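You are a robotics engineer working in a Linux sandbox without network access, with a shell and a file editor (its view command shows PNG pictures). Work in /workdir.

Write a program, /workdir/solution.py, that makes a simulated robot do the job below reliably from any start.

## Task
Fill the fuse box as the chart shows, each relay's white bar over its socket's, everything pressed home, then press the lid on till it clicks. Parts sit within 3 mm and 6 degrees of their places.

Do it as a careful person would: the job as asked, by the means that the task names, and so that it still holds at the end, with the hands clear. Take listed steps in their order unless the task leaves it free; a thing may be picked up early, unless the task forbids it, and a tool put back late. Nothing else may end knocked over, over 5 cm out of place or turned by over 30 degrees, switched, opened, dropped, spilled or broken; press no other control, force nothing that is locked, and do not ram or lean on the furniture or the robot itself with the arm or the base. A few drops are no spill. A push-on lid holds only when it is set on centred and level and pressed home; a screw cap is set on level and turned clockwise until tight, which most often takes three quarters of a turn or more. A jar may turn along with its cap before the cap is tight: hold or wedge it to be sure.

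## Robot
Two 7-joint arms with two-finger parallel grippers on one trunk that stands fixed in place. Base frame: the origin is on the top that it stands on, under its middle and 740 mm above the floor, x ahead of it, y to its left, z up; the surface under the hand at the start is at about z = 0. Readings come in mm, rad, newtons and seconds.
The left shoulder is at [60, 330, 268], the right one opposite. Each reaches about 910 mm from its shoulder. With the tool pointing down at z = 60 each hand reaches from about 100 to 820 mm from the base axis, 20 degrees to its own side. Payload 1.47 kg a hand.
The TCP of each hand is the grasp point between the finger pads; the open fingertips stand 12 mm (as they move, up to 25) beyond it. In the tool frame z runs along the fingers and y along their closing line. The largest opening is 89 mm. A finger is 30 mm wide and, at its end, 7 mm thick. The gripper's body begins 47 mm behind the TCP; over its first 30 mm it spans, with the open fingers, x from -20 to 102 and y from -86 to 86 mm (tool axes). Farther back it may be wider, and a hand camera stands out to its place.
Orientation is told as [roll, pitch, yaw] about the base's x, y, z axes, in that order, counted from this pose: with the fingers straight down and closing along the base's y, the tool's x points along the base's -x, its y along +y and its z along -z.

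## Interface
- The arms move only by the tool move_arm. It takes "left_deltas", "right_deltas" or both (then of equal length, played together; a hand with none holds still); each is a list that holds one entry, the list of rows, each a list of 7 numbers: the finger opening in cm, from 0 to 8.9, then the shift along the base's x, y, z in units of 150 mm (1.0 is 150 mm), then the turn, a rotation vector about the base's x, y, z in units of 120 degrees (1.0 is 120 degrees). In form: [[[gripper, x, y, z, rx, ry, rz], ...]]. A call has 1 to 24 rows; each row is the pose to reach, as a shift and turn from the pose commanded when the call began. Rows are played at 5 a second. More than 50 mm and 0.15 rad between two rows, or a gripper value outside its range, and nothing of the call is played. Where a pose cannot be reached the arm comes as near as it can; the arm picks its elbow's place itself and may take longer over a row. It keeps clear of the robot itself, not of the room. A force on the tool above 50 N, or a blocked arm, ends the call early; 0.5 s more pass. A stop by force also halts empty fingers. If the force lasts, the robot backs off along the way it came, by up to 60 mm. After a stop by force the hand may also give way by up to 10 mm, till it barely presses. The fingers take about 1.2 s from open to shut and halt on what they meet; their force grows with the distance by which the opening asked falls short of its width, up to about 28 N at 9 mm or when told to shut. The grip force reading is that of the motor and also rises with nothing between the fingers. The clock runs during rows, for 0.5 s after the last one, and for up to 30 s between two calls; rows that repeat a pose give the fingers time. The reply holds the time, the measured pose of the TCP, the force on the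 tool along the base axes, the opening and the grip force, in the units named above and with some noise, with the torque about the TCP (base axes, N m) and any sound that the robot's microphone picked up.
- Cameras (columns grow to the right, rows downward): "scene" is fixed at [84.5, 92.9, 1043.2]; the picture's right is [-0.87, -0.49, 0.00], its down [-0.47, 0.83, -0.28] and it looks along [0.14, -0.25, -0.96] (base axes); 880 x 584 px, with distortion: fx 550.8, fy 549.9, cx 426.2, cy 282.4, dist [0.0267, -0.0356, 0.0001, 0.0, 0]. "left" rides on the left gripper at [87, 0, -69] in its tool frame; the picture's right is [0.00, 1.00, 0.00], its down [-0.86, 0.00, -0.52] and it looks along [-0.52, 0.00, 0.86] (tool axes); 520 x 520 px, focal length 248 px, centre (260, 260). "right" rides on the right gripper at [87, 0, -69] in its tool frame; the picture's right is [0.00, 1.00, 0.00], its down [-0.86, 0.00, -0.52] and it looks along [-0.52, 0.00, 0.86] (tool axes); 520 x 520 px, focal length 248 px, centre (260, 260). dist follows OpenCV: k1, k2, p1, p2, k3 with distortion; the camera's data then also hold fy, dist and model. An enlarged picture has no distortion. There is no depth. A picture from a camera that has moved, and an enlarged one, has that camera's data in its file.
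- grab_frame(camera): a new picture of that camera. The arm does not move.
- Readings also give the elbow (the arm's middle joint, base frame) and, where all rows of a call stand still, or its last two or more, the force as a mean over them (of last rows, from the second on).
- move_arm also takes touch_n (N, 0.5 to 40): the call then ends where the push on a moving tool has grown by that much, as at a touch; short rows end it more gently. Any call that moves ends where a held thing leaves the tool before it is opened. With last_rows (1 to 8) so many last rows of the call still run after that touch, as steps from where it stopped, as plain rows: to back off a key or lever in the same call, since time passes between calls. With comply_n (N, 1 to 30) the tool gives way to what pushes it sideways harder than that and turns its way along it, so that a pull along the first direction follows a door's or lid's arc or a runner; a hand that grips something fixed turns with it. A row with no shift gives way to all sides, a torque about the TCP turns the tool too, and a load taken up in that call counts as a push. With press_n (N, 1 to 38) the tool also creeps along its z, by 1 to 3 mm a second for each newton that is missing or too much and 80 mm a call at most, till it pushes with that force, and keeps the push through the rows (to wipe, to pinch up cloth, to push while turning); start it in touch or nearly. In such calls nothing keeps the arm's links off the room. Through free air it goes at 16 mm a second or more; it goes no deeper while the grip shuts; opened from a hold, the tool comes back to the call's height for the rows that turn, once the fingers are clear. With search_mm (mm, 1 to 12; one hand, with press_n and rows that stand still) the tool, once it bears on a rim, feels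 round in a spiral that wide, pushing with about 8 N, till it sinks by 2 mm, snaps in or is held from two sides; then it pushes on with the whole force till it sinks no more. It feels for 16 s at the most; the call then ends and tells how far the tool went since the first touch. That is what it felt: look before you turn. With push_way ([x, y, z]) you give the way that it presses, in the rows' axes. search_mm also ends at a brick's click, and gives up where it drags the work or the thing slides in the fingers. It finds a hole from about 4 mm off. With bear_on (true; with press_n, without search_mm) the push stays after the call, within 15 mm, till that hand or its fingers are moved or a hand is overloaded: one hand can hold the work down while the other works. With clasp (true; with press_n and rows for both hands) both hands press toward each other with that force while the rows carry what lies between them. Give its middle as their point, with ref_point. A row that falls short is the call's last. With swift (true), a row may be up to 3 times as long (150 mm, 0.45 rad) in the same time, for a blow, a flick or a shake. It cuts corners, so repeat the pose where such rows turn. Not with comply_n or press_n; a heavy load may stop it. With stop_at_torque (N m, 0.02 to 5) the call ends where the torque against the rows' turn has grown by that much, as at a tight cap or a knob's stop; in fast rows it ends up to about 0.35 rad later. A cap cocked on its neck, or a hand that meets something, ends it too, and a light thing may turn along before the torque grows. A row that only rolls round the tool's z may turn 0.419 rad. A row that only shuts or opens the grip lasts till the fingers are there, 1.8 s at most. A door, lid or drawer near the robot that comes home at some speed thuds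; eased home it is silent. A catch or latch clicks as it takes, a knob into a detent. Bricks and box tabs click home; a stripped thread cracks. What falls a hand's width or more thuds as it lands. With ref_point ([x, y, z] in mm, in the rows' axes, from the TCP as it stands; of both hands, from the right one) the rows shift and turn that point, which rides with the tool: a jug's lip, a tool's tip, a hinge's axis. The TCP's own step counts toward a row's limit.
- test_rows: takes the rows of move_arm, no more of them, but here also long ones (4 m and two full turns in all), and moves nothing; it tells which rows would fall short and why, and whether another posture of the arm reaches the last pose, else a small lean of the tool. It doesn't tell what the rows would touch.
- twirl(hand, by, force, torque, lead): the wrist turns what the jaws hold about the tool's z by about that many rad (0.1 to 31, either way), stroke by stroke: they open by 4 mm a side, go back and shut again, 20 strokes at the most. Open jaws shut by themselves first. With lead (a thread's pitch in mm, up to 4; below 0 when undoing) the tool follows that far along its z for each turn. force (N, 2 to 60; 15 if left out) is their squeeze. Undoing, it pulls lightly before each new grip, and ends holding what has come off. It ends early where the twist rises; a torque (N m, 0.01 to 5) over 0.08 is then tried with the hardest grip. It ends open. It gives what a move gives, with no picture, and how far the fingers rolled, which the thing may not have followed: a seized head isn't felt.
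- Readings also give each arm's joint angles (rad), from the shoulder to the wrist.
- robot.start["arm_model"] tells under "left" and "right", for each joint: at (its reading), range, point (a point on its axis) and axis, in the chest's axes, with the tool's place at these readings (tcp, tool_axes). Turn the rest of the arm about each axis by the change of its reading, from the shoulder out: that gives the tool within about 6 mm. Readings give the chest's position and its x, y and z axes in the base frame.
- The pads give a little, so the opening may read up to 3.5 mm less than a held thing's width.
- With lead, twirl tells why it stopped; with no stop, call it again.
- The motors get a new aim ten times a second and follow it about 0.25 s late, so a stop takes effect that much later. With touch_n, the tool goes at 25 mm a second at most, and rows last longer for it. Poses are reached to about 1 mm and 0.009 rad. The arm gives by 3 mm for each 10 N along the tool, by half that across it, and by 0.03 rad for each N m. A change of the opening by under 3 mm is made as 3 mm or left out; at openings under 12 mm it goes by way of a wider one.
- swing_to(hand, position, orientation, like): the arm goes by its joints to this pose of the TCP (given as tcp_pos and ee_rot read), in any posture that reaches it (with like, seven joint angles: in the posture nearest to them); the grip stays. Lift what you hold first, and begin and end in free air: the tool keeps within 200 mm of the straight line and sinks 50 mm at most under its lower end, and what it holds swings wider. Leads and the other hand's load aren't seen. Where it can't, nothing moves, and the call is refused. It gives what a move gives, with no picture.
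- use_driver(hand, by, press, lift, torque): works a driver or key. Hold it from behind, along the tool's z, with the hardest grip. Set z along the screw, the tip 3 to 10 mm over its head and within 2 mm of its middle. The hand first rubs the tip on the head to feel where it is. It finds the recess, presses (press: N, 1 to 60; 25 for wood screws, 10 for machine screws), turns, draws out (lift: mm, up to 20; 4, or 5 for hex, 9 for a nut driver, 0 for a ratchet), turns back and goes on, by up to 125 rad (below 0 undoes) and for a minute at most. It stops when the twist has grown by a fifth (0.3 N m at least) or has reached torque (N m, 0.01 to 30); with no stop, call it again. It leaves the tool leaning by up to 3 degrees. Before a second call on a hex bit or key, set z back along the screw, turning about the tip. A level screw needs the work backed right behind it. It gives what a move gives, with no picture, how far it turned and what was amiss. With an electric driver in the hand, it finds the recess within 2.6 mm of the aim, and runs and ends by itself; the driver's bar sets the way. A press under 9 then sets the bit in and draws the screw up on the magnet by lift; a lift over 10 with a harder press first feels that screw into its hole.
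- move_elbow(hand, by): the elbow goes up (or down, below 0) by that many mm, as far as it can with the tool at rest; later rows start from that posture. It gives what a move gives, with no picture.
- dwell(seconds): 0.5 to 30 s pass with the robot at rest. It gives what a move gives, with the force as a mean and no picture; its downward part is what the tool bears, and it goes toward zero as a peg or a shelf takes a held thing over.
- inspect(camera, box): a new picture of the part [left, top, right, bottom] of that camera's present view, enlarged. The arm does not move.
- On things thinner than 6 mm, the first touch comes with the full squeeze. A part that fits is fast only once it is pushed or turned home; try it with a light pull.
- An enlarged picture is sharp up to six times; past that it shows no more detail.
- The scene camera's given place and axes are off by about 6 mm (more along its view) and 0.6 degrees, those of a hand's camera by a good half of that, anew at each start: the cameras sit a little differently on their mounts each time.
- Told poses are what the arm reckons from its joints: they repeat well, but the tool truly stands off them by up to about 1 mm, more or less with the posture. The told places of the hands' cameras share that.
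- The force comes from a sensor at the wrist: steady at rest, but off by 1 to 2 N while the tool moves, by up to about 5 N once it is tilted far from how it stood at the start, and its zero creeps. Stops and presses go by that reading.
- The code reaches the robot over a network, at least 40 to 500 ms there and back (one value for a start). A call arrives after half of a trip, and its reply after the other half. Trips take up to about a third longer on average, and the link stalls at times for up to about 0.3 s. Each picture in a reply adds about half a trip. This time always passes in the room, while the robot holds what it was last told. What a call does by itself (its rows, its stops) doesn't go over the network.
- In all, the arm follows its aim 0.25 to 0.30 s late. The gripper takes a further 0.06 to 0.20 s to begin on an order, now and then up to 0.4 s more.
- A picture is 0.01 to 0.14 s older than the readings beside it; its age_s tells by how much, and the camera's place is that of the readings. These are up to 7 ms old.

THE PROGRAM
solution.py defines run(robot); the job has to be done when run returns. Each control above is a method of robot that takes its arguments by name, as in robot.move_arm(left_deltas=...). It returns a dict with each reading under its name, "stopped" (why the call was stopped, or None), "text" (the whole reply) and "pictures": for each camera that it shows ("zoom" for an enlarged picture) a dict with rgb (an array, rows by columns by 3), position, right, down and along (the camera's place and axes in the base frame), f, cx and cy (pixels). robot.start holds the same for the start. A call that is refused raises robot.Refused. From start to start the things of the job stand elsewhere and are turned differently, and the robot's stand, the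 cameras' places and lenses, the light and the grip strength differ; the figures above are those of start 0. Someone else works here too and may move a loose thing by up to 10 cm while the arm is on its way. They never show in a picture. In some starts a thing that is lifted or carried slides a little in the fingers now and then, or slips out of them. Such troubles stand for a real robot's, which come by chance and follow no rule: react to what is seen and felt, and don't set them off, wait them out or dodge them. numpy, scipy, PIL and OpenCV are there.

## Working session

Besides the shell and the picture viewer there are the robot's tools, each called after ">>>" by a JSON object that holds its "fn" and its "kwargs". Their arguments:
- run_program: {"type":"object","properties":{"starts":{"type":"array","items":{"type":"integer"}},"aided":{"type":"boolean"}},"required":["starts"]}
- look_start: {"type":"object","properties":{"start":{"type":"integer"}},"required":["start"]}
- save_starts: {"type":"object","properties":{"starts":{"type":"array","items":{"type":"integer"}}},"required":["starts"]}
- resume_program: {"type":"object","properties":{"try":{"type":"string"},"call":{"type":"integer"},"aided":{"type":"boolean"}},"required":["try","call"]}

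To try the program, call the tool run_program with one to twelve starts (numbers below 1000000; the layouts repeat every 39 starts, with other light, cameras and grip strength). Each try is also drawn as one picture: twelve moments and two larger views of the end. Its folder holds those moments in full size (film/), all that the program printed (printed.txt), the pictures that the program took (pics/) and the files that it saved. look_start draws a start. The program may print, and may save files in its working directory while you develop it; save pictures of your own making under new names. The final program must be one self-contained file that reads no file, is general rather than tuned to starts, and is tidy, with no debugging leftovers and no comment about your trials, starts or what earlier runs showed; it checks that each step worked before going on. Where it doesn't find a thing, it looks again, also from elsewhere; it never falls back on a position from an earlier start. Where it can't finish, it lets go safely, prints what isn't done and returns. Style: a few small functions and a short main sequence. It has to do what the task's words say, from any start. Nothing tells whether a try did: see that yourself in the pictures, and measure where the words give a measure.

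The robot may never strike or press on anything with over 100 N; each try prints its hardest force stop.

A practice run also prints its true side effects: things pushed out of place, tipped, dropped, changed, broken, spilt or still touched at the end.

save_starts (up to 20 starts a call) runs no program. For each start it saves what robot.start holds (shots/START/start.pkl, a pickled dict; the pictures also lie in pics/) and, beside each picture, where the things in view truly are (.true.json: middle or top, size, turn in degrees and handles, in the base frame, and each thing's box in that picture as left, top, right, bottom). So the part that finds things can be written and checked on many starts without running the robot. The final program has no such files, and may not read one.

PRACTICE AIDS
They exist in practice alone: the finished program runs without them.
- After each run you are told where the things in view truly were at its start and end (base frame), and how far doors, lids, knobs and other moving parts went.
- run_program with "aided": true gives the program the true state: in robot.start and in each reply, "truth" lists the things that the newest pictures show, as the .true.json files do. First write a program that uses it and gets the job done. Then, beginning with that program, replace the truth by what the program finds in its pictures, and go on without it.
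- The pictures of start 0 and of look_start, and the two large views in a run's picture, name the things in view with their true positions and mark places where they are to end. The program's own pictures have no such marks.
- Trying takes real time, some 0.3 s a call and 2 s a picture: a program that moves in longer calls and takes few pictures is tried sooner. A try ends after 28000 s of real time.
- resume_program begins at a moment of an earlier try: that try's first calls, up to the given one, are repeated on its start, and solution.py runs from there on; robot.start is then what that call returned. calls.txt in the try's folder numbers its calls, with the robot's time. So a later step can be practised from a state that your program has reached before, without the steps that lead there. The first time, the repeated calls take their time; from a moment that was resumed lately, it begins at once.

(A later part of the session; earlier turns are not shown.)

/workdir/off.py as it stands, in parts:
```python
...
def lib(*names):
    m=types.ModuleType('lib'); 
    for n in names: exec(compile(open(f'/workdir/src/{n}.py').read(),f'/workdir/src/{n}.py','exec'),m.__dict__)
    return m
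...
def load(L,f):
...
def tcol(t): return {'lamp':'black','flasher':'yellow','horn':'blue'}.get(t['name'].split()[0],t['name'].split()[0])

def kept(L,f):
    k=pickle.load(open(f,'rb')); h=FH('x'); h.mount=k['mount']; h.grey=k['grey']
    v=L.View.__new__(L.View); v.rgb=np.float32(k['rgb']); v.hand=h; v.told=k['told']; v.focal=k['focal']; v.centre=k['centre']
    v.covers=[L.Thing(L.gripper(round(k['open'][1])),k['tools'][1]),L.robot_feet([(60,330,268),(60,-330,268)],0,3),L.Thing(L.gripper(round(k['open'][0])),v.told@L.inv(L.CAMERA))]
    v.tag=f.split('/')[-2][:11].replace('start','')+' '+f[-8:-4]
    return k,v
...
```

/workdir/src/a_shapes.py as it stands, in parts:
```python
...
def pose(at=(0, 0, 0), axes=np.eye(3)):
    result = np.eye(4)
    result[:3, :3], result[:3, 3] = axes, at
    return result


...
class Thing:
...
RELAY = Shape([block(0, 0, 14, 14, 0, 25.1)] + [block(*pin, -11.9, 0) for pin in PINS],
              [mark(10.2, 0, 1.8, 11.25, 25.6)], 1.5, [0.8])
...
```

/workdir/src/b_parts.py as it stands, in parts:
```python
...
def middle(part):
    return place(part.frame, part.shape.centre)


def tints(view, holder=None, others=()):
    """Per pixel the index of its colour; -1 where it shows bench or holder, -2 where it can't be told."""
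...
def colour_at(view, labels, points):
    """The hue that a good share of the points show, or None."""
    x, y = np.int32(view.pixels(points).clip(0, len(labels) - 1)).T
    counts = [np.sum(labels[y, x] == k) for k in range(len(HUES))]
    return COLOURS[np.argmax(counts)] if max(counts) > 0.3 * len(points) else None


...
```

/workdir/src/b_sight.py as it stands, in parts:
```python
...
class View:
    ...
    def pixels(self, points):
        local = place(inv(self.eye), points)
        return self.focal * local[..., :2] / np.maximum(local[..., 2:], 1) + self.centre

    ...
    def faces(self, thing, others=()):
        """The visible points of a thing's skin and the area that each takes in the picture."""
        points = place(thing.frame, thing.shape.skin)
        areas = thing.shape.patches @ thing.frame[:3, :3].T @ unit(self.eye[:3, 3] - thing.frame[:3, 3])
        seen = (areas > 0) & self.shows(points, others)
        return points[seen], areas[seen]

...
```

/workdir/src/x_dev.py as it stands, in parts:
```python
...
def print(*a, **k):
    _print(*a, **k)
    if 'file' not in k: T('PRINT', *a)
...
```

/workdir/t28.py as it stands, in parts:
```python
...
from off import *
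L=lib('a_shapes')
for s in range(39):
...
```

```bash
cd /workdir && grep -n "^ *4[0-4]" runs/032_start80/calls.txt | cut -c1-200; ls runs/032_start80/pics | sed -n 1,200p | tr '\n' ' ' | cut -c1-2500; grep -v "recognise the black" runs/032_start80/trace.txt | sed -n 12,60p | cut -c1-170
```

```text
40:40 92.2 s inspect
41:41 96.5 s inspect
42:42 101.2 s inspect
43:43 104.5 s inspect
44:44 105.9 s inspect
400:400 1607.2 s swing_to
401:401 1607.3 s grab_frame
402:402 1607.8 s inspect
403:403 1612.1 s inspect
404:404 1615.8 s inspect
405:405 1620.0 s inspect
406:406 1624.1 s inspect
407:407 1627.7 s inspect
408:408 1631.5 s inspect
409:409 1635.3 s inspect
410:410 1639.3 s inspect
411:411 1649.2 s swing_to
412:412 1650.5 s move_arm
413:413 1650.6 s inspect
414:414 1668.8 s move_arm
415:415 1669.0 s test_rows
416:416 1671.4 s move_arm
417:417 1672.8 s move_arm
418:418 1674.3 s move_arm
419:419 1676.2 s move_arm
420:420 1678.3 s swing_to
421:421 1679.8 s move_arm
422:422 1681.5 s move_arm
423:423 1682.8 s move_arm
424:424 1684.9 s move_arm
425:425 1686.2 s swing_to
426:426 1686.3 s grab_frame
427:427 1686.8 s inspect
428:428 1701.4 s inspect
429:429 1704.7 s inspect
430:430 1707.4 s inspect
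431:431 1713.1 s swing_to
432:432 1713.2 s grab_frame
433:433 1713.8 s inspect
434:434 1730.4 s inspect
435:435 1747.1 s inspect
436:436 1752.2 s inspect
437:437 1755.8 s inspect
438:438 1762.5 s swing_to
439:439 1765.9 s swing_to
440:440 1766.0 s grab_frame
441:441 1766.5 s inspect
442:442 1770.1 s inspect
443:443 1773.5 s inspect
444:444 1777.0 s inspect
445:445 1781.5 s inspect
446:446 1786.1 s inspect
447:447 1790.3 s inspect
448:448 1794.1 s inspect
449:449 1797.6 s inspect
000_left.json 000_left.png 000_right.json 000_right.png 000_scene.json 000_scene.png 008_left.json 008_left.png 012_right.json 012_right.png 015_right.json 015_right.png 016_zoom.json 016_zoom.png 020_zoom.json 020_zoom.png 023_zoom.json 023_zoom.png 026_zoom.json 026_zoom.png 027_left.json 027_left.png 033_zoom.json 033_zoom.png 036_zoom.json 036_zoom.png 038_zoom.json 038_zoom.png 039_right.json 039_right.png 042_right.json 042_right.png 043_zoom.json 043_zoom.png 044_zoom.json 044_zoom.png 046_zoom.json 046_zoom.png 047_zoom.json 047_zoom.png 049_zoom.json 049_zoom.png 050_zoom.json 050_zoom.png 051_zoom.json 051_zoom.png 052_zoom.json 052_zoom.png 054_zoom.json 054_zoom.png 055_zoom.json 055_zoom.png 057_zoom.json 057_zoom.png 058_zoom.json 058_zoom.png 059_zoom.json 059_zoom.png 061_zoom.json 061_zoom.png 063_zoom.json 063_zoom.png 064_zoom.json 064_zoom.png 065_zoom.json 065_zoom.png 067_zoom.json 067_zoom.png 069_zoom.json 069_zoom.png 070_zoom.json 070_zoom.png 071_zoom.json 071_zoom.png 076_left.json 076_left.png 077_zoom.json 077_zoom.png 078_zoom.json 078_zoom.png 079_zoom.json 079_zoom.png 081_zoom.json 081_zoom.png 083_zoom.json 083_zoom.png 084_zoom.json 084_zoom.png 085_zoom.json 085_zoom.png 086_zoom.json 086_zoom.png 087_zoom.json 087_zoom.png 089_zoom.json 089_zoom.png 091_zoom.json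 091_zoom.png 092_zoom.json 092_zoom.png 093_zoom.json 093_zoom.png 094_zoom.json 094_zoom.png 095_zoom.json 095_zoom.png 098_left.json 098_left.png 099_zoom.json 099_zoom.png 100_zoom.json 100_zoom.png 101_zoom.json 101_zoom.png 104_left.json 104_left.png 105_zoom.json 105_zoom.png 107_left.json 107_left.png 108_zoom.json 108_zoom.png 109_zoom.json 109_zoom.png 110_zoom.json 110_zoom.png 111_zoom.json 111_zoom.png 114_left.json 114_left.png 115_zoom.json 115_zoom.png 116_zoom.json 116_zoom.png 117_zoom.json 117_zoom.png 119_zoom.json 119_zoom.png 120_zoom.json 120_zoom.png 122_zoom.json 122_zoom.png 123_zoom.json 123_zoom.png 124_zoom.json 124_zoom.png 128_right.json 128_right.png 129_zoom.json 129_zoom.png 130_zoom.json 130_zoom.png 131_zoom.json 131_zoom.png 132_zoom.json 132_zoom.png 134_zoom.json 134_zoom.png 135_zoom.json 135_zoom.png 136_zoom.json 136_zoom.png 137_zoom.json 137_zoom.png 138_zoom.json 138_zoom.png 139_zoom.json 139_zoom.png 143_left.json 143_left.png 144_zoom.json 144_zoom.png 145_zoom.json 145_zoom.png 146_zoom.json 146_zoom.png 148_zoom.json 148_zoom.png 152_right.json 152_right.png 153_zoom.json 153_zoom.png 154_zoom.json 154_zoom.png 
[43 73s]   recognise the white fuse [ 163.7 -213.8    4.2] [38.2 87.  -0. ] merit 90 0.75 0.9s vs orange blade fuse [-0.  -1.6 -0.1] tilt 87
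[136 494s] plan the black relay plug right [337.5 262.1  44.9] [-90.1  -0.    0. ]  open 41 w 28.0 cost 1.5 0.2s
[139 529s] plan the black relay plug right [337.  263.6  44.9] [-88.9   0.    0. ]  open 41 w 28.0 cost 0.7 0.2s
[142 534s]  move right {'touch_n': 6} [336.6 263.6  45.3] F [-0.2 -0.1  0.6] open 41.1  []
[143 538s]  grip right 27.9 28.4 [-0.3  0.1  0.7]
[144 538s]  move right {'touch_n': 10} [336.7 263.6  65.6] F [-0.8  0.1 -0.1] open 27.9  []
[148 545s]   in hand right [ 2.5 -0.2 33.3] change [ 2.6 -0.6 -0.5  0.1  3.4  0.3] 0.70 vs lamp relay [-1.8 -0.2  0.4] tilt 0
[149 545s]   box corr [-0.5  0.2 -0.1] [-0. -0. -0.]
[151 548s]  move right {'press_n': 12, 'comply_n': 1.5} [307.3 -64.4  91. ] F [-0.7 -1.9 13.7] open 27.9  []
[152 550s]  move right {'press_n': 20, 'search_mm': 4.5} [303.8 -65.1  83.5] F [0.3 0.3 1.1] open 27.9 it sank and bears again, or is held from ['ince the first touch: [-
[153 555s]  move right {'press_n': 23, 'comply_n': 1.5} [304.2 -64.6  80.2] F [-1.4 -2.  21.4] open 27.9  ['heard: snap']
[236 868s] plan the blue relay plug left [413.1 223.   44.9] [135.2  -0.    0. ]  open 41 w 28.0 cost 1.6 0.5s
[239 883s]   recognise the blue relay [413.5 223.5  24.4] [134.6   0.    0. ] merit 124 0.81 3.2s vs horn relay [-0.5 -1.5 -0.5] tilt 0
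[239 883s] plan the blue relay plug left [413.5 223.5  44.9] [134.6   0.    0. ]  open 41 w 28.0 cost 1.1 0.2s
[242 888s]  move left {'touch_n': 6} [413.3 223.6  44.6] F [ 0.3 -0.6  0.2] open 41.1  []
[243 892s]  grip left 27.9 28.0 [ 0.4 -0.5  0.2]
[244 892s]  move left {'touch_n': 10} [413.5 223.8  64.6] F [ 0.5 -0.2 -0.4] open 27.9  []
[248 900s] DROP the blue relay [ 307.4 -215.2  124.4]
[249 905s] PRINT Setback: the blue relay slipped from the left hand
[253 909s]   recognise the blue relay [ 292.5 -382.1   14. ] [56.  0. 90.] merit 158 0.80 4.5s vs horn relay [-0.4 -0.8 -0. ] tilt 90
[253 909s] plan the blue relay pass right [ 276.3 -371.2   33. ] [146.  -0.   0.]  open 41 w 28.0 cost 6.3 0.2s
[257 924s]   recognise the blue relay [ 292.6 -381.2   14. ] [55.3 -0.  90. ] merit 90 0.72 16.3s vs horn relay [-0.3  0.1 -0. ] tilt 90
[257 924s] plan the blue relay pass right [ 276.5 -370.1   33. ] [145.3  -0.   -0. ]  open 41 w 28.0 cost 3.8 0.1s
[260 942s]  move right {'touch_n': 6} [ 276.7 -370.3   33. ] F [-0.4 -0.6  0.7] open 40.8  []
[261 946s]  grip right 27.9 27.9 [-0.7 -0.7  0.7]
[262 946s]  move right {'touch_n': 10} [ 276.3 -370.1   53.4] F [-0.8 -0.9  0.2] open 27.9  []
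[263 950s]   meeting [380.  -18.3 188.7] [-90.  45.   0.] [-90.4 -45.    0. ] 0.1s
[263 950s]   refused swing_to right [380.  -18.3 188.7] from [array([437.4, 713.8, 331.9]), array([ 276.9, -370.6,  159.8])] swing_to was refused: it found no way there; 
[264 952s]   refused swing_to right [380.  -18.3 188.7] from [array([437.5, 713.6, 331.9]), array([ 500.4, -259.5,  189.9])] swing_to was refused: it found no way there; 
[269 961s]   in hand right [ 5.7  0.5 18.3] change [-1.1  0.4 -0.8  0.1  1.2 -0.3] 0.77 vs horn relay [-1.3 -0.7 -0.7] tilt 45
[271 964s]  move left {'touch_n': 8} [381.6  24.5 207.2] F [0.2 0.  0.3] open 41.7  []
[272 967s]  grip left 27.9 27.7 [0.  0.6 0.3]
[280 981s]   in hand left [ 1.   0.2 38.6] change [ 0.5  0.3  0.7  0.1 -1.6  0.1] 0.80 vs horn relay [-0.1 -0.3 -1.2] tilt 1
[281 981s]   box corr [-0.1  0.2 -0.2] [ 0.1 -0.1 -0. ]
[283 984s]  move left {'press_n': 12, 'comply_n': 1.5} [ 306.6 -215.6   94.9] F [-0.4 -0.4 11.1] open 27.9  []
[284 986s]  move left {'press_n': 20, 'search_mm': 4.5} [ 307.1 -212.4   84.1] F [-0.1 -0.9  0.4] open 27.9 it sank and bears again, or is held from ['since the first tou
[287 995s] plan the black relay pass left [429.2 523.3  43.1] [-152.3  -27.4   37. ]  open 41 w 28.0 cost 6.8 0.2s
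[292 1003s] PRINT Setback: the black relay is no longer where it was seen
[407 1607s] plan the yellow relay shift right [341.8  -2.8  42. ] [-17.1  15.   -0. ]  open 41 w 28.0 cost 21.1 2.1s
[410 1650s]   recognise the yellow relay [333.3   0.3  14. ] [162.6 -90.    0. ] merit 122 0.72 16.0s vs flasher relay [-2.4  0.   0. ] tilt 90
[410 1650s] plan the yellow relay shift right [340.4  -2.   42. ] [-17.4  15.   -0. ]  open 41 w 28.0 cost 20.3 0.7s
[413 1669s]  move right {'touch_n': 6} [340.3  -2.   42.5] F [-0.9 -0.8  0.7] open 40.8  []
[414 1673s]  grip right 27.9 27.8 [-1.2 -0.6  0.9]
[415 1673s]  move right {'touch_n': 10} [345.2  -3.3  61.3] F [-1.3 -0.6  0.5] open 27.9  []
[419 1680s]  move right {'touch_n': 3} [426.5 -12.4  42.3] F [-1.2 -0.9  1. ] open 27.9  []
[470 1921s] plan the yellow relay pass left [414.   11.3  33. ] [117.7  -0.    0. ]  open 41 w 28.0 cost 3.3 0.1s
[473 1969s]   recognise the yellow relay [424.   -7.2  14. ] [103.8 -90.   13.6] merit 158 0.83 3.2s vs flasher relay [-0.8 -0.9 -0. ] tilt 90
[473 1969s] plan the yellow relay pass left [415.   10.2  33. ] [117.4   0.    0. ]  open 41 w 28.0 cost 2.1 0.1s
[476 1974s]  move left {'touch_n': 6} [414.3  10.7  33.7] F [ 0.  -0.7 -0.1] open 40.8  []
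```

```bash
cd /workdir && cat > t30.py <<'EOF'
from off import *
import json,re
L=lib('a_shapes','b_sight','b_parts')
R='runs/032_start80/'
calls=[l.split() for l in open(R+'calls.txt')]
pc=[int(c[0]) for c in calls if c[0].isdigit() and c[-1] in('inspect','grab_frame')]
pics=[p for p in sorted(glob.glob(R+'pics/*.png')) if '000_' not in p]
print(len(pc),len(pics))
k,v=kept(L,R+'k0044.pkl')
for call,c,ang,col in ((42,(386.5,-211.8,14),(108.3,0,90),'black'),(39,(337.5,262.1,24.4),(-90.1,0,0),'black')):
    f=pics[pc.index(call)]; j=json.load(open(f[:-3]+'json')); print(f,{a:j[a] for a in j if a!='rgb'})
    v.rgb=np.float32(cv2.imread(f)[:,:,::-1]); v.focal=j['f']; v.centre=np.array([j['cx'],j['cy']])-.5
    fr=L.pose(c,L.Rotation.from_euler('ZYX',ang,degrees=True).as_matrix())@L.pose(-L.RELAY.centre)
    part=L.Thing(L.RELAY,fr); box=L.Thing(L.BOX,k['box']); hol=L.Thing(L.HOLDER,k['holder'])
    lab=L.tints(v,hol,[box]); pts=v.faces(part,[box,hol])[0]
    x,y=np.int32(v.pixels(pts)).T; print(lab[y,x], L.colour_at(v,lab,pts), k['grey']); print(np.median(v.rgb[y,x],0))
EOF
python3 t30.py
```

```text
370 370
runs/032_start80/pics/055_zoom.png {'position': [210.6, -108.4, 445.3], 'right': [0.0008, 1.0, 0.0004], 'down': [0.9662, -0.0008, 0.2579], 'along': [0.2579, 0.0002, -0.9662], 'f': 1462.4, 'cx': 602.7, 'cy': 65.0, 'age_s': 0.047}
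[2 2 2 6 6 6 6 6 2 2 2 1 6 6 6 6 2 2 2 2 6 6 6 6 2 2 1 2 6 6 6 6 6 6 6 6 2 6 6 6 6 6 6 6 6 6 6 6] None [149. 137. 124.]
[62.5 54.  42. ]
runs/032_start80/pics/051_zoom.png {'position': [210.6, -108.4, 445.3], 'right': [0.0008, 1.0, 0.0004], 'down': [0.9662, -0.0008, 0.2579], 'along': [0.2579, 0.0002, -0.9662], 'f': 1462.4, 'cx': -904.1, 'cy': 230.5, 'age_s': 0.033}
[ 6  6  6  6  6  6  6  6  6  6  6  6  6  6  6  6  6  6  6  6  6  6  6  6  6  6  6  6 -1  5  5  5  6  6  6  6  6  6  6  6  6  6  6  6  6  6  6  6] None [149. 137. 124.]
[80.5 74.  67.5]
```

```bash
cd /workdir && cat > t31.py <<'EOF'
from off import *
import collections
L=lib('a_shapes','b_sight','b_parts')
S=collections.defaultdict(list)
for f in sorted(glob.glob('runs/03[012]_*/k*.pkl')+glob.glob('runs/029_*/k*.pkl')):
    try: k,v=kept(L,f)
    except Exception: continue
    if 'held' not in k: continue
    sh=L.FUSE if k['fuse'] else L.RELAY
    part=L.Thing(sh,k['tools'][0 if k['own'] else 1]@k['held'])
    t=min(k['truth'],key=lambda t:np.linalg.norm(t['centre']-L.middle(part)))
    if np.linalg.norm(t['centre']-L.middle(part))>12: continue
    pts=v.faces(part)[0]
    if not len(pts): print('no faces',f); continue
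    lab=L.tints(v); x,y=np.int32(v.pixels(pts).clip(0,519)).T
    share=[np.mean(lab[y,x]==q) for q in range(7)]
    g=v.hand.grey; hsv=cv2.cvtColor(np.float32(v.rgb/g*g.mean()),cv2.COLOR_RGB2HSV)[y,x]
    viv=(lab[y,x]>=0)&(lab[y,x]<5)
    S[tcol(t),k['fuse']].append([*share,np.median(hsv[:,2])/g.mean(),np.median(hsv[:,1]),np.percentile(hsv[viv,2],30)/g.mean() if viv.sum()>2 else np.nan,len(pts)])
print(L.COLOURS)
for key,a in sorted(S.items()):
    a=np.array(a); print(key,len(a)); print('  min',np.nanmin(a,0)); print('  med',np.nanmedian(a,0)); print('  max',np.nanmax(a,0))
EOF
python3 t31.py 2>&1 | tail -50
```

```text
/workdir/t31.py:22: RuntimeWarning: All-NaN slice encountered
  a=np.array(a); print(key,len(a)); print('  min',np.nanmin(a,0)); print('  med',np.nanmedian(a,0)); print('  max',np.nanmax(a,0))
['red', 'orange', 'yellow', 'green', 'blue', 'white', 'black']
('black', False) 75
  min [ 0.    0.    0.    0.    0.    0.    0.    0.23  0.03  0.52 32.  ]
  med [ 0.    0.    0.    0.    0.    0.08  0.29  0.32  0.06  0.53 48.  ]
  max [ 0.    0.02  0.07  0.03  0.09  0.22  0.89  0.45  0.12  0.53 48.  ]
('blue', False) 37
  min [ 0.    0.    0.    0.    0.77  0.    0.    0.53  0.51  0.39 33.  ]
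  med [ 0.    0.    0.    0.    0.9   0.02  0.    0.73  0.59  0.58 48.  ]
  max [ 0.    0.    0.    0.    0.97  0.14  0.06  1.01  0.67  0.81 48.  ]
('blue', True) 68
  min [ 0.    0.    0.    0.    0.57  0.    0.    0.55  0.44  0.45 36.  ]
  med [ 0.    0.    0.    0.    0.84  0.12  0.    0.85  0.62  0.74 48.  ]
  max [ 0.04  0.    0.    0.    1.    0.21  0.03  1.54  0.74  1.49 48.  ]
('green', True) 144
  min [ 0.    0.    0.    0.55  0.    0.    0.    0.45  0.25  0.36 36.  ]
  med [ 0.    0.    0.    0.82  0.    0.1   0.    0.64  0.47  0.57 48.  ]
  max [ 0.    0.04  0.    0.98  0.08  0.29  0.12  1.2   0.63  1.05 48.  ]
('orange', True) 82
  min [ 0.    0.58  0.    0.    0.    0.02  0.    0.65  0.54  0.51 32.  ]
  med [ 0.    0.81  0.    0.    0.    0.12  0.    1.01  0.71  0.91 48.  ]
  max [ 0.17  0.95  0.04  0.04  0.04  0.28  0.04  1.89  0.82  1.64 48.  ]
('red', True) 66
  min [ 0.56  0.    0.    0.    0.    0.02  0.    0.58  0.5   0.45 36.  ]
  med [ 0.81  0.    0.    0.    0.    0.14  0.    0.86  0.63  0.72 48.  ]
  max [ 0.94  0.1   0.04  0.02  0.04  0.27  0.04  1.48  0.74  1.41 48.  ]
('white', True) 68
  min [ 0.    0.    0.    0.    0.    0.12  0.    0.61  0.01   nan 32.  ]
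  med [ 0.    0.    0.    0.    0.    0.42  0.06  0.98  0.04   nan 48.  ]
  max [ 0.    0.04  0.03  0.    0.04  0.88  0.3   1.73  0.12   nan 48.  ]
('yellow', False) 36
  min [ 0.    0.    0.69  0.    0.    0.    0.    0.6   0.64  0.42 32.  ]
  med [ 0.    0.    0.9   0.    0.    0.05  0.    0.83  0.73  0.58 48.  ]
  max [ 0.    0.04  1.    0.    0.    0.21  0.03  1.44  0.77  1.28 48.  ]
('yellow', True) 68
  min [ 0.    0.    0.59  0.    0.    0.    0.    0.68  0.53  0.49 36.  ]
  med [ 0.    0.    0.83  0.    0.    0.04  0.02  1.    0.72  0.89 48.  ]
  max [ 0.    0.17  0.96  0.08  0.04  0.15  0.12  1.59  0.81  1.55 48.  ]
```

```bash
cd /workdir && cat > t32.py <<'EOF'
import glob,re,numpy as np
np.set_printoptions(precision=2,suppress=True,linewidth=170)
G=[];B=[]
for f in sorted(glob.glob('runs/03[012]_*/trace.txt')+glob.glob('runs/029_*/trace.txt')):
    for l in open(f):
        m=re.search(r'\[(\d+) .*recognise the (\w+) (\w+) .* merit (-?\d+) ([\d.]+) [\d.]+s vs (.*) \[(.*)\] tilt (\S+)',l)
        if not m: continue
        e=np.linalg.norm(np.array(m[7].split(),float)); row=(int(m[4]),float(m[5]),m[2],m[3],m[6],round(e,1),m[8],f.split('/')[1],m[1])
        (G if e<8 and m[3] in m[6] else B).append(row)
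print(len(G),len(B))
print('good weakest'); 
for r in sorted([g for g in G if g[0]<70 or g[1]<0.6]): print(r)
print('bad passing')
for r in sorted([b for b in B if b[0]>=35 and b[1]>=0.52]): print(r)
EOF
python3 t32.py | cut -c1-130 | head -120
```

```text
1026 358
good weakest
(26, 0.55, 'yellow', 'relay', 'flasher relay', np.float64(0.8), '0', '030_start52', '66')
(28, 0.45, 'red', 'fuse', 'green blade fuse', np.float64(7.3), '0', '032_start83', '398')
(33, 0.44, 'green', 'fuse', 'green blade fuse', np.float64(0.3), '88', '032_start85', '210')
(37, 0.58, 'green', 'fuse', 'green blade fuse', np.float64(5.8), '35', '032_start84', '440')
(40, 0.47, 'green', 'fuse', 'green blade fuse', np.float64(1.7), '88', '032_start85', '183')
(43, 0.58, 'green', 'fuse', 'green blade fuse', np.float64(3.4), '35', '032_start84', '544')
(48, 0.62, 'yellow', 'fuse', 'yellow blade fuse', np.float64(2.6), '87', '031_start57', '48')
(51, 0.62, 'black', 'relay', 'lamp relay', np.float64(5.4), '3', '032_start84', '182')
(53, 0.79, 'blue', 'fuse', 'blue blade fuse', np.float64(1.0), '90', '032_start84', '492')
(54, 0.84, 'orange', 'fuse', 'orange blade fuse', np.float64(1.1), '87', '032_start85', '774')
(57, 0.57, 'white', 'fuse', 'white blade fuse', np.float64(1.0), '87', '031_start75', '47')
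(62, 0.58, 'red', 'fuse', 'red blade fuse', np.float64(7.3), '14', '029_start26', '290')
(63, 0.54, 'green', 'fuse', 'green blade fuse', np.float64(0.9), '88', '032_start85', '406')
(64, 0.72, 'red', 'fuse', 'red blade fuse', np.float64(1.2), '36', '032_start83', '342')
(65, 0.64, 'blue', 'fuse', 'blue blade fuse', np.float64(2.3), '180', '032_start81', '214')
(65, 0.67, 'red', 'fuse', 'red blade fuse', np.float64(8.0), '36', '032_start83', '407')
(65, 0.8, 'orange', 'fuse', 'orange blade fuse', np.float64(0.9), '87', '032_start82', '1257')
(68, 0.57, 'red', 'fuse', 'red blade fuse', np.float64(5.5), '36', '032_start83', '348')
(68, 0.72, 'orange', 'fuse', 'orange blade fuse', np.float64(0.5), '87', '032_start84', '48')
(68, 0.81, 'black', 'relay', 'lamp relay', np.float64(0.5), '0', '031_start61', '52')
(69, 0.69, 'black', 'relay', 'lamp relay', np.float64(1.1), '90', '031_start67', '49')
(69, 0.75, 'white', 'fuse', 'orange blade fuse', np.float64(2.1), '87', '032_start82', '48')
(79, 0.58, 'green', 'fuse', 'green blade fuse', np.float64(1.5), '88', '032_start85', '320')
(96, 0.51, 'black', 'relay', 'lamp relay', np.float64(6.3), '0', '031_start61', '80')
(99, 0.54, 'black', 'relay', 'lamp relay', np.float64(2.6), '0', '031_start61', '81')
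bad passing
(35, 0.52, 'black', 'relay', 'green blade fuse', np.float64(334.9), '87', '032_start82', '772')
(35, 0.53, 'black', 'relay', 'green blade fuse', np.float64(203.8), '87', '032_start82', '247')
(35, 0.53, 'black', 'relay', 'horn relay', np.float64(39.0), '1', '032_start80', '348')
(35, 0.54, 'black', 'relay', 'yellow blade fuse', np.float64(116.6), '87', '032_start80', '319')
(35, 0.54, 'black', 'relay', 'yellow blade fuse', np.float64(269.9), '87', '030_start46', '74')
(35, 0.55, 'black', 'relay', 'yellow blade fuse', np.float64(380.4), '87', '032_start80', '453')
(36, 0.52, 'black', 'relay', 'green blade fuse', np.float64(196.5), '87', '032_start82', '334')
(36, 0.52, 'black', 'relay', 'green blade fuse', np.float64(308.7), '87', '032_start82', '599')
(36, 0.52, 'black', 'relay', 'yellow blade fuse', np.float64(42.7), '87', '032_start82', '688')
(36, 0.53, 'black', 'relay', 'green blade fuse', np.float64(198.1), '87', '032_start82', '750')
(36, 0.53, 'white', 'fuse', 'blue blade fuse', np.float64(108.3), '87', '032_start85', '490')
(36, 0.55, 'black', 'relay', 'green blade fuse', np.float64(201.2), '87', '032_start82', '573')
(36, 0.55, 'black', 'relay', 'white blade fuse', np.float64(350.4), '87', '031_start61', '64')
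(37, 0.52, 'black', 'relay', 'green blade fuse', np.float64(217.7), '87', '032_start82', '488')
(37, 0.53, 'black', 'relay', 'lamp relay', np.float64(39.1), '108', '032_start82', '656')
(37, 0.54, 'black', 'relay', 'green blade fuse', np.float64(194.4), '87', '032_start82', '491')
(37, 0.54, 'black', 'relay', 'green blade fuse', np.float64(306.1), '87', '032_start82', '774')
(37, 0.54, 'black', 'relay', 'green blade fuse', np.float64(307.7), '87', '032_start82', '515')
(37, 0.54, 'black', 'relay', 'yellow blade fuse', np.float64(39.9), '87', '032_start82', '876')
(37, 0.55, 'black', 'relay', 'white blade fuse', np.float64(286.5), '87', '032_start84', '250')
(37, 0.56, 'black', 'relay', 'green blade fuse', np.float64(198.0), '87', '032_start82', '845')
(38, 0.52, 'black', 'relay', 'yellow blade fuse', np.float64(255.4), '87', '032_start80', '347')
(38, 0.54, 'black', 'relay', 'green blade fuse', np.float64(194.3), '87', '032_start82', '423')
(38, 0.54, 'white', 'fuse', 'blue blade fuse', np.float64(108.3), '87', '032_start85', '492')
(38, 0.55, 'black', 'relay', 'yellow blade fuse', np.float64(46.5), '87', '032_start82', '781')
(38, 0.57, 'black', 'relay', 'horn relay', np.float64(79.5), '0', '030_start55', '49')
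(39, 0.55, 'black', 'relay', 'orange blade fuse', np.float64(90.4), '87', '032_start84', '176')
(39, 0.55, 'black', 'relay', 'yellow blade fuse', np.float64(124.7), '87', '032_start80', '172')
(39, 0.56, 'black', 'relay', 'orange blade fuse', np.float64(96.4), '87', '032_start84', '246')
(39, 0.56, 'black', 'relay', 'yellow blade fuse', np.float64(54.8), '87', '032_start82', '521')
(40, 0.52, 'black', 'relay', 'green blade fuse', np.float64(341.1), '87', '032_start82', '514')
(40, 0.54, 'black', 'relay', 'lamp relay', np.float64(35.2), '0', '032_start82', '718')
(40, 0.55, 'black', 'relay', 'blue blade fuse', np.float64(108.4), '87', '032_start82', '655')
(40, 0.57, 'black', 'relay', 'blue blade fuse', np.float64(105.5), '87', '032_start82', '751')
(40, 0.57, 'black', 'relay', 'fuse box lid', np.float64(243.1), '0', '030_start55', '48')
(40, 0.58, 'black', 'relay', 'lamp relay', np.float64(36.4), '0', '030_start46', '61')
(40, 0.59, 'black', 'relay', 'flasher relay', np.float64(78.9), '0', '031_start61', '73')
(40, 0.59, 'black', 'relay', 'horn relay', np.float64(36.7), '1', '032_start80', '462')
(40, 0.59, 'black', 'relay', 'white blade fuse', np.float64(297.6), '87', '031_start61', '76')
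(41, 0.59, 'black', 'relay', 'lamp relay', np.float64(19.5), '0', '032_start82', '722')
(42, 0.52, 'black', 'relay', 'green blade fuse', np.float64(218.2), '87', '032_start82', '421')
(42, 0.54, 'black', 'relay', 'green blade fuse', np.float64(347.8), '87', '032_start82', '596')
(42, 0.56, 'black', 'relay', 'lamp relay', np.float64(30.1), '0', '032_start82', '903')
(42, 0.57, 'white', 'fuse', 'blue blade fuse', np.float64(83.3), '88', '032_start85', '186')
(42, 0.58, 'black', 'relay', 'green blade fuse', np.float64(371.9), '87', '032_start82', '543')
(42, 0.58, 'black', 'relay', 'lamp relay', np.float64(164.5), '0', '032_start82', '492')
(43, 0.52, 'black', 'relay', 'flasher relay', np.float64(56.1), '90', '032_start80', '332')
(43, 0.53, 'black', 'relay', 'lamp relay', np.float64(31.4), '0', '032_start82', '812')
(43, 0.53, 'black', 'relay', 'lamp relay', np.float64(72.2), '3', '032_start84', '174')
(43, 0.54, 'black', 'relay', 'horn relay', np.float64(50.1), '1', '032_start82', '738')
(43, 0.54, 'black', 'relay', 'lamp relay', np.float64(70.9), '3', '032_start84', '97')
(43, 0.58, 'black', 'relay', 'horn relay', np.float64(169.0), '0', '032_start80', '52')
(43, 0.61, 'black', 'relay', 'fuse box lid', np.float64(367.5), '0', '031_start60', '45')
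(45, 0.52, 'black', 'relay', 'lamp relay', np.float64(262.6), '0', '032_start80', '112')
(45, 0.54, 'black', 'relay', 'green blade fuse', np.float64(90.4), '87', '032_start82', '324')
(45, 0.59, 'black', 'relay', 'lamp relay', np.float64(39.1), '0', '032_start82', '398')
(45, 0.61, 'black', 'relay', 'green blade fuse', np.float64(102.3), '87', '032_start82', '234')
(46, 0.52, 'black', 'relay', 'lamp relay', np.float64(68.0), '3', '032_start80', '450')
(46, 0.57, 'black', 'relay', 'lamp relay', np.float64(29.8), '0', '032_start82', '634')
(46, 0.58, 'black', 'relay', 'lamp relay', np.float64(33.6), '0', '032_start82', '715')
(47, 0.55, 'white', 'fuse', 'blue blade fuse', np.float64(118.3), '88', '032_start85', '270')
(48, 0.52, 'black', 'relay', 'horn relay', np.float64(282.0), '0', '032_start80', '236')
(48, 0.56, 'black', 'relay', 'lamp relay', np.float64(32.0), '0', '032_start82', '395')
(48, 0.57, 'black', 'relay', 'blue blade fuse', np.float64(130.7), '87', '032_start82', '235')
(48, 0.58, 'black', 'relay', 'white blade fuse', np.float64(76.8), '87', '032_start84', '152')
(48, 0.6, 'black', 'relay', 'lamp relay', np.float64(34.3), '0', '032_start82', '312')
(49, 0.52, 'white', 'fuse', 'blue blade fuse', np.float64(109.8), '87', '032_start85', '474')
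(49, 0.52, 'white', 'fuse', 'blue blade fuse', np.float64(120.6), '88', '032_start85', '230')
(49, 0.54, 'black', 'relay', 'lamp relay', np.float64(40.7), '0', '032_start82', '644')
(49, 0.55, 'black', 'relay', 'lamp relay', np.float64(32.0), '0', '032_start82', '223')
(50, 0.54, 'black', 'relay', 'lamp relay', np.float64(130.1), '0', '031_start60', '47')
(50, 0.61, 'black', 'relay', 'lamp relay', np.float64(38.0), '0', '032_start82', '815')
(51, 0.57, 'black', 'relay', 'flasher relay', np.float64(37.4), '2', '032_start82', '832')
(51, 0.58, 'black', 'relay', 'flasher relay', np.float64(53.7), '2', '032_start82', '831')
(52, 0.53, 'white', 'fuse', 'blue blade fuse', np.float64(109.5), '87', '032_start85', '473')
(52, 0.54, 'white', 'fuse', 'blue blade fuse', np.float64(113.0), '88', '032_start85', '275')
(53, 0.53, 'black', 'relay', 'green blade fuse', np.float64(219.8), '87', '032_start82', '693')
(53, 0.54, 'black', 'relay', 'green blade fuse', np.float64(86.7), '87', '032_start82', '477')
(53, 0.54, 'black', 'relay', 'white blade fuse', np.float64(86.7), '87', '032_start82', '463')
(53, 0.56, 'black', 'relay', 'green blade fuse', np.float64(172.8), '87', '032_start82', '735')
(54, 0.52, 'black', 'relay', 'green blade fuse', np.float64(206.6), '87', '032_start82', '457')
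(54, 0.53, 'black', 'relay', 'horn relay', np.float64(147.8), '1', '032_start80', '424')
(54, 0.56, 'black', 'relay', 'blue blade fuse', np.float64(73.2), '87', '032_start80', '470')
(56, 0.54, 'black', 'relay', 'green blade fuse', np.float64(228.3), '87', '032_start82', '407')
(56, 0.58, 'white', 'fuse', 'blue blade fuse', np.float64(116.0), '88', '032_start85', '192')
(56, 0.69, 'blue', 'fuse', 'blue blade fuse', np.float64(12.9), '180', '032_start81', '227')
(57, 0.53, 'black', 'relay', 'white blade fuse', np.float64(54.2), '87', '032_start84', '74')
(57, 0.54, 'black', 'relay', 'horn relay', np.float64(159.9), '0', '032_start80', '162')
(57, 0.55, 'black', 'relay', 'fuse chart', np.float64(166.7), '0', '032_start84', '212')
(57, 0.55, 'black', 'relay', 'yellow blade fuse', np.float64(61.5), '87', '032_start82', '555')
(57, 0.57, 'black', 'relay', 'green blade fuse', np.float64(155.6), '87', '032_start82', '320')
(58, 0.54, 'black', 'relay', 'yellow blade fuse', np.float64(89.3), '87', '032_start84', '214')
```

```bash
cd /workdir && cat ed.py t21.py t23.py | cut -c1-220; cat t28.py; cat runs/032_start85/trace.txt | head -14 | cut -c1-220; grep -c "" runs/032_start85/calls.txt; head -12 runs/032_start85/calls.txt
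```

```text
A,B,P,C,D,E,F='src/a_shapes.py src/b_sight.py src/b_parts.py src/c_arms.py src/d_bench.py src/e_plan.py src/f_acts.py'.split()
def sub(f,a,b):
    s=open(f).read(); assert s.count(a)==1,(f,s.count(a),a); open(f,'w').write(s.replace(a,b))
def between(f,a,b,new):
    s=open(f).read(); i=s.index(a); j=s.index(b,i+1); open(f,'w').write(s[:i]+new+s[j:])
from off import *
import tools
L=lib('a_shapes','b_sight','b_parts','c_arms','d_bench','e_plan','f_acts')
class R: Refused=Exception
def bench(s,by,bx=272):
    R.start=tools.start(s); b=L.Bench(R); T=tools.truth(s)
    b.box=L.Thing(L.BOX,L.pose((bx,by,0))); b.holder=L.Thing(L.HOLDER,L.pose((bx-6.7,by+264,0)))
    t=[t for t in T if 'lid' in t['name']][0]; b.lid=L.Thing(L.LID,L.pose([*t['centre'][:2],0])@L.turn(L.Z,t['yaw']-90))
    t=[t for t in T if 'chart' in t['name']][0]; b.chart=L.Thing(L.CHART,L.pose([*t['centre'][:2],0])@L.turn(L.Z,t['yaw']+90)@L.pose((-96.5,0,0))@L.CHART_SLOPE)
    b.empty=[L.Thing(L.FUSE,b.box.frame@L.pose(p)@L.turn(L.Z,90),c) for p,c in zip(L.FUSE_SOCKETS,'yellow red green blue orange green white'.split())]
    b.seated=[L.Thing(L.RELAY,b.box.frame@L.pose(p)) for p in L.RELAY_SOCKETS]
    b.loose=[L.Thing(L.FUSE,L.pose(t['centre'])@truthR(L,t)@L.pose((0,0,-4.45)),tcol(t)) for t in T if 'blade' in t['name']]
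    return b
if __name__=='__main__':
    b=bench(9,-240)
    for p in b.loose:
        t=time.time(); q=L.best_plan(b,[p]); print(L.title(p),q.kind,q.hand.name,q.tool[:3,3],np.degrees(L.Rotation.from_matrix((q.tool@L.DOWN)[:3,:3]).as_euler('ZYX')),q.opening,round(q.width,1),round(q.cost,1),round(ti
from t21 import *
B=pickle.load(open('boxes.pkl','rb'))
def full(s):
    b=bench(s,B[s][1],B[s][0]); T=tools.truth(s)
    b.empty=[L.Thing(L.RELAY,b.box.frame@L.pose(p),c) for p,c in zip(L.RELAY_SOCKETS,'black yellow black blue'.split())]+b.empty; b.seated=[]
    for t in T:
        if 'relay' in t['name']:
            b.loose.append(L.Thing(L.RELAY,L.pose(t['centre'])@truthR(L,t)@L.turn(L.Z,90)@L.pose((0,0,-6.65)),tcol(t)))
    if s==6:
        p=[p for p in b.loose if L.middle(p)[2]>15 and p.shape is L.FUSE][0]
        p.frame=L.pose((204.5,-285.3,25),L.Rotation.from_euler('ZYX',[.5,8.7,33],degrees=True).as_matrix())@L.pose(-L.FUSE.centre)
    return b
def ang(f): return np.degrees(L.Rotation.from_matrix((f@L.DOWN)[:3,:3]).as_euler('ZYX')).round()
for s in map(int,sys.argv[1:]):
    if B[s] is None or s==27: continue
    b=full(s); t00=time.time()
    for shape in (L.RELAY,L.FUSE):
        for _ in range(16):
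            parts=[p for p in b.loose if p.shape is shape]
            if not parts: break
            t=time.time()
            try: q=L.best_plan(b,parts)
            except L.Setback as e: print(s,'FAIL',e,[L.middle(p).round() for p in parts]); break
            if q.cost>12 or q.kind in('drag','shift'): print(s,L.title(q.part)[4:],q.kind,q.hand.name[0],L.middle(q.part).round(),ang(q.tool),(q.path[-1]-q.tool)[:2,3].round(),q.opening,f'c{q.cost:.0f} {time.time()-t:.0f
            if q.kind=='drag':
                q.part.frame=q.path[-1]@L.inv(q.tool)@q.part.frame
                if abs(q.part.frame[2,2])>.1: q.part.frame=L.pose([*L.middle(q.part)[:2],4.2])@L.turn(L.Y,87)@L.pose(-L.FUSE.centre)
            elif q.kind=='shift':
                sp=L.grid(np.arange(120,480,20),np.arange(-300,301,20),10); sp=sp[b.crowding(sp).argmin()]
                q.part.frame=L.pose((sp-L.middle(q.part))*(1,1,0))@q.part.frame
            else:
                b.loose.remove(q.part); sl=[x for x in b.empty if (x.shape,x.colour)==(shape,q.part.colour)][0]; b.empty.remove(sl); b.seated.append(sl)
import glob,re,json,numpy as np,tools
from off import *
L=lib('a_shapes')
for s in range(39):
    st=tools.start(s); T=[t for t in tools.truth(s) if 'chart' in t['name']]
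    seen=[]
    for f in sorted(glob.glob('runs/0[23]*_start*/trace.txt')):
        n=int(f.split('start')[1].split('/')[0])
        if n%39==s:
            m=re.search(r"chart \[.*?\] \[(.*?)\]",open(f).read())
            if m: seen.append((n,np.array([float(x) for x in m[1].split()])))
    if not T: print(s,'no truth',[(n,p[:2].round().tolist()) for n,p in seen]); continue
    c=np.array(T[0]['centre']); fr=L.pose(c)@L.turn(L.Z,T[0]['yaw']+90)@L.turn(L.Y,-62); ch=L.Thing(L.CHART,fr); gaps=[]
    for h in ('left','right'):
        tool=L.pose(st[h+'_tcp_pos'],L.Rotation.from_euler('xyz',st[h+'_ee_rot']).as_matrix())@L.DOWN
        gaps.append(round(ch.distance(L.place(tool,L.gripper(89).points),999).min()))
    d=[(n,(p-c)[:2].round().astype(int).tolist()) for n,p in seen]
    if min(gaps)<40 or any(np.hypot(*x)>12 for _,x in d): print(s,c,T[0]['yaw'],'L',st['left_tcp_pos'],'R',st['right_tcp_pos'],'gap',gaps,d)
[11 24s] chart ['black', 'yellow', 'black', 'blue', 'yellow', 'red', 'green', 'blue', 'orange', 'green', 'white'] [ 463.6 -249.7  133.2] lid [ 204.  -462.8]
[18 46s] calib left [ 271.6 -189.1   -0. ] [-0. -0. -0.] [ 0.4  1.3  4.4 -0.1  0.1  0. ]
[27 66s] calib right [ 272.3 -189.4   -0. ] [-0.1 -0.  -0. ] [-2.1 -2.   1.  -0.1 -0.3 -0.1]
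[31 71s]   recognise the blue relay [255.5 -51.2  24.4] [-149.5   -0.     0. ] merit 134 0.82 3.7s vs horn relay [ 0.5  0.8 -0.5] tilt 0
[32 71s]   recognise the orange fuse [280.8 238.5   4.2] [158.5  87.   -0. ] merit 137 0.83 1.0s vs orange blade fuse [ 1.5  1.2 -0.1] tilt 87
[33 71s]   recognise the black relay [160.4  75.9  24.4] [132.   0.  -0.] merit 162 0.83 2.9s vs lamp relay [ 0.4  0.9 -0.5] tilt 0
[34 71s]   recognise the blue fuse [ 359.  -125.     4.2] [133.8  87.   -0. ] merit 125 0.77 4.0s vs blue blade fuse [ 0.2  0.6 -0.1] tilt 88
[35 71s]   recognise the red fuse [354.4 -84.4   4.2] [142.8  87.   -0. ] merit 121 0.79 1.1s vs red blade fuse [ 0.3  0.9 -0.1] tilt 88
[36 71s]   recognise the green fuse [ 447.1 -229.1    4.2] [ 0. 87.  0.] merit -0 0.00 1.0s 
[37 71s]   recognise the yellow fuse [381.  218.2   4.2] [-161.2   87.    -0. ] merit 127 0.78 3.8s vs yellow blade fuse [ 0.8  1.1 -0.1] tilt 87
[38 71s]   recognise the green fuse [446.3 152.7   4.2] [64.5 87.  -0. ] merit 134 0.83 1.0s vs green blade fuse [ 0.7  1.2 -0.1] tilt 87
[39 71s]   recognise the yellow fuse [ 435.7 -106.1    4.2] [ 0. 87.  0.] merit -0 0.00 3.4s 
[40 71s]   recognise the green fuse [ 505.5 -233.     4.2] [ 0. 87.  0.] merit -0 0.00 0.8s 
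[41 71s]   recognise the white fuse [ 166.9 -276.4   23.2] [-15.1  -0.   -0. ] merit -20 0.01 0.9s 
910
1 0.8 s move_arm
2 2.0 s move_arm
3 6.0 s swing_to
4 8.1 s swing_to
5 8.2 s grab_frame
6 11.2 s swing_to
7 13.7 s swing_to
8 13.8 s grab_frame
9 24.4 s swing_to
10 24.6 s grab_frame
11 25.8 s inspect
12 30.6 s swing_to
```

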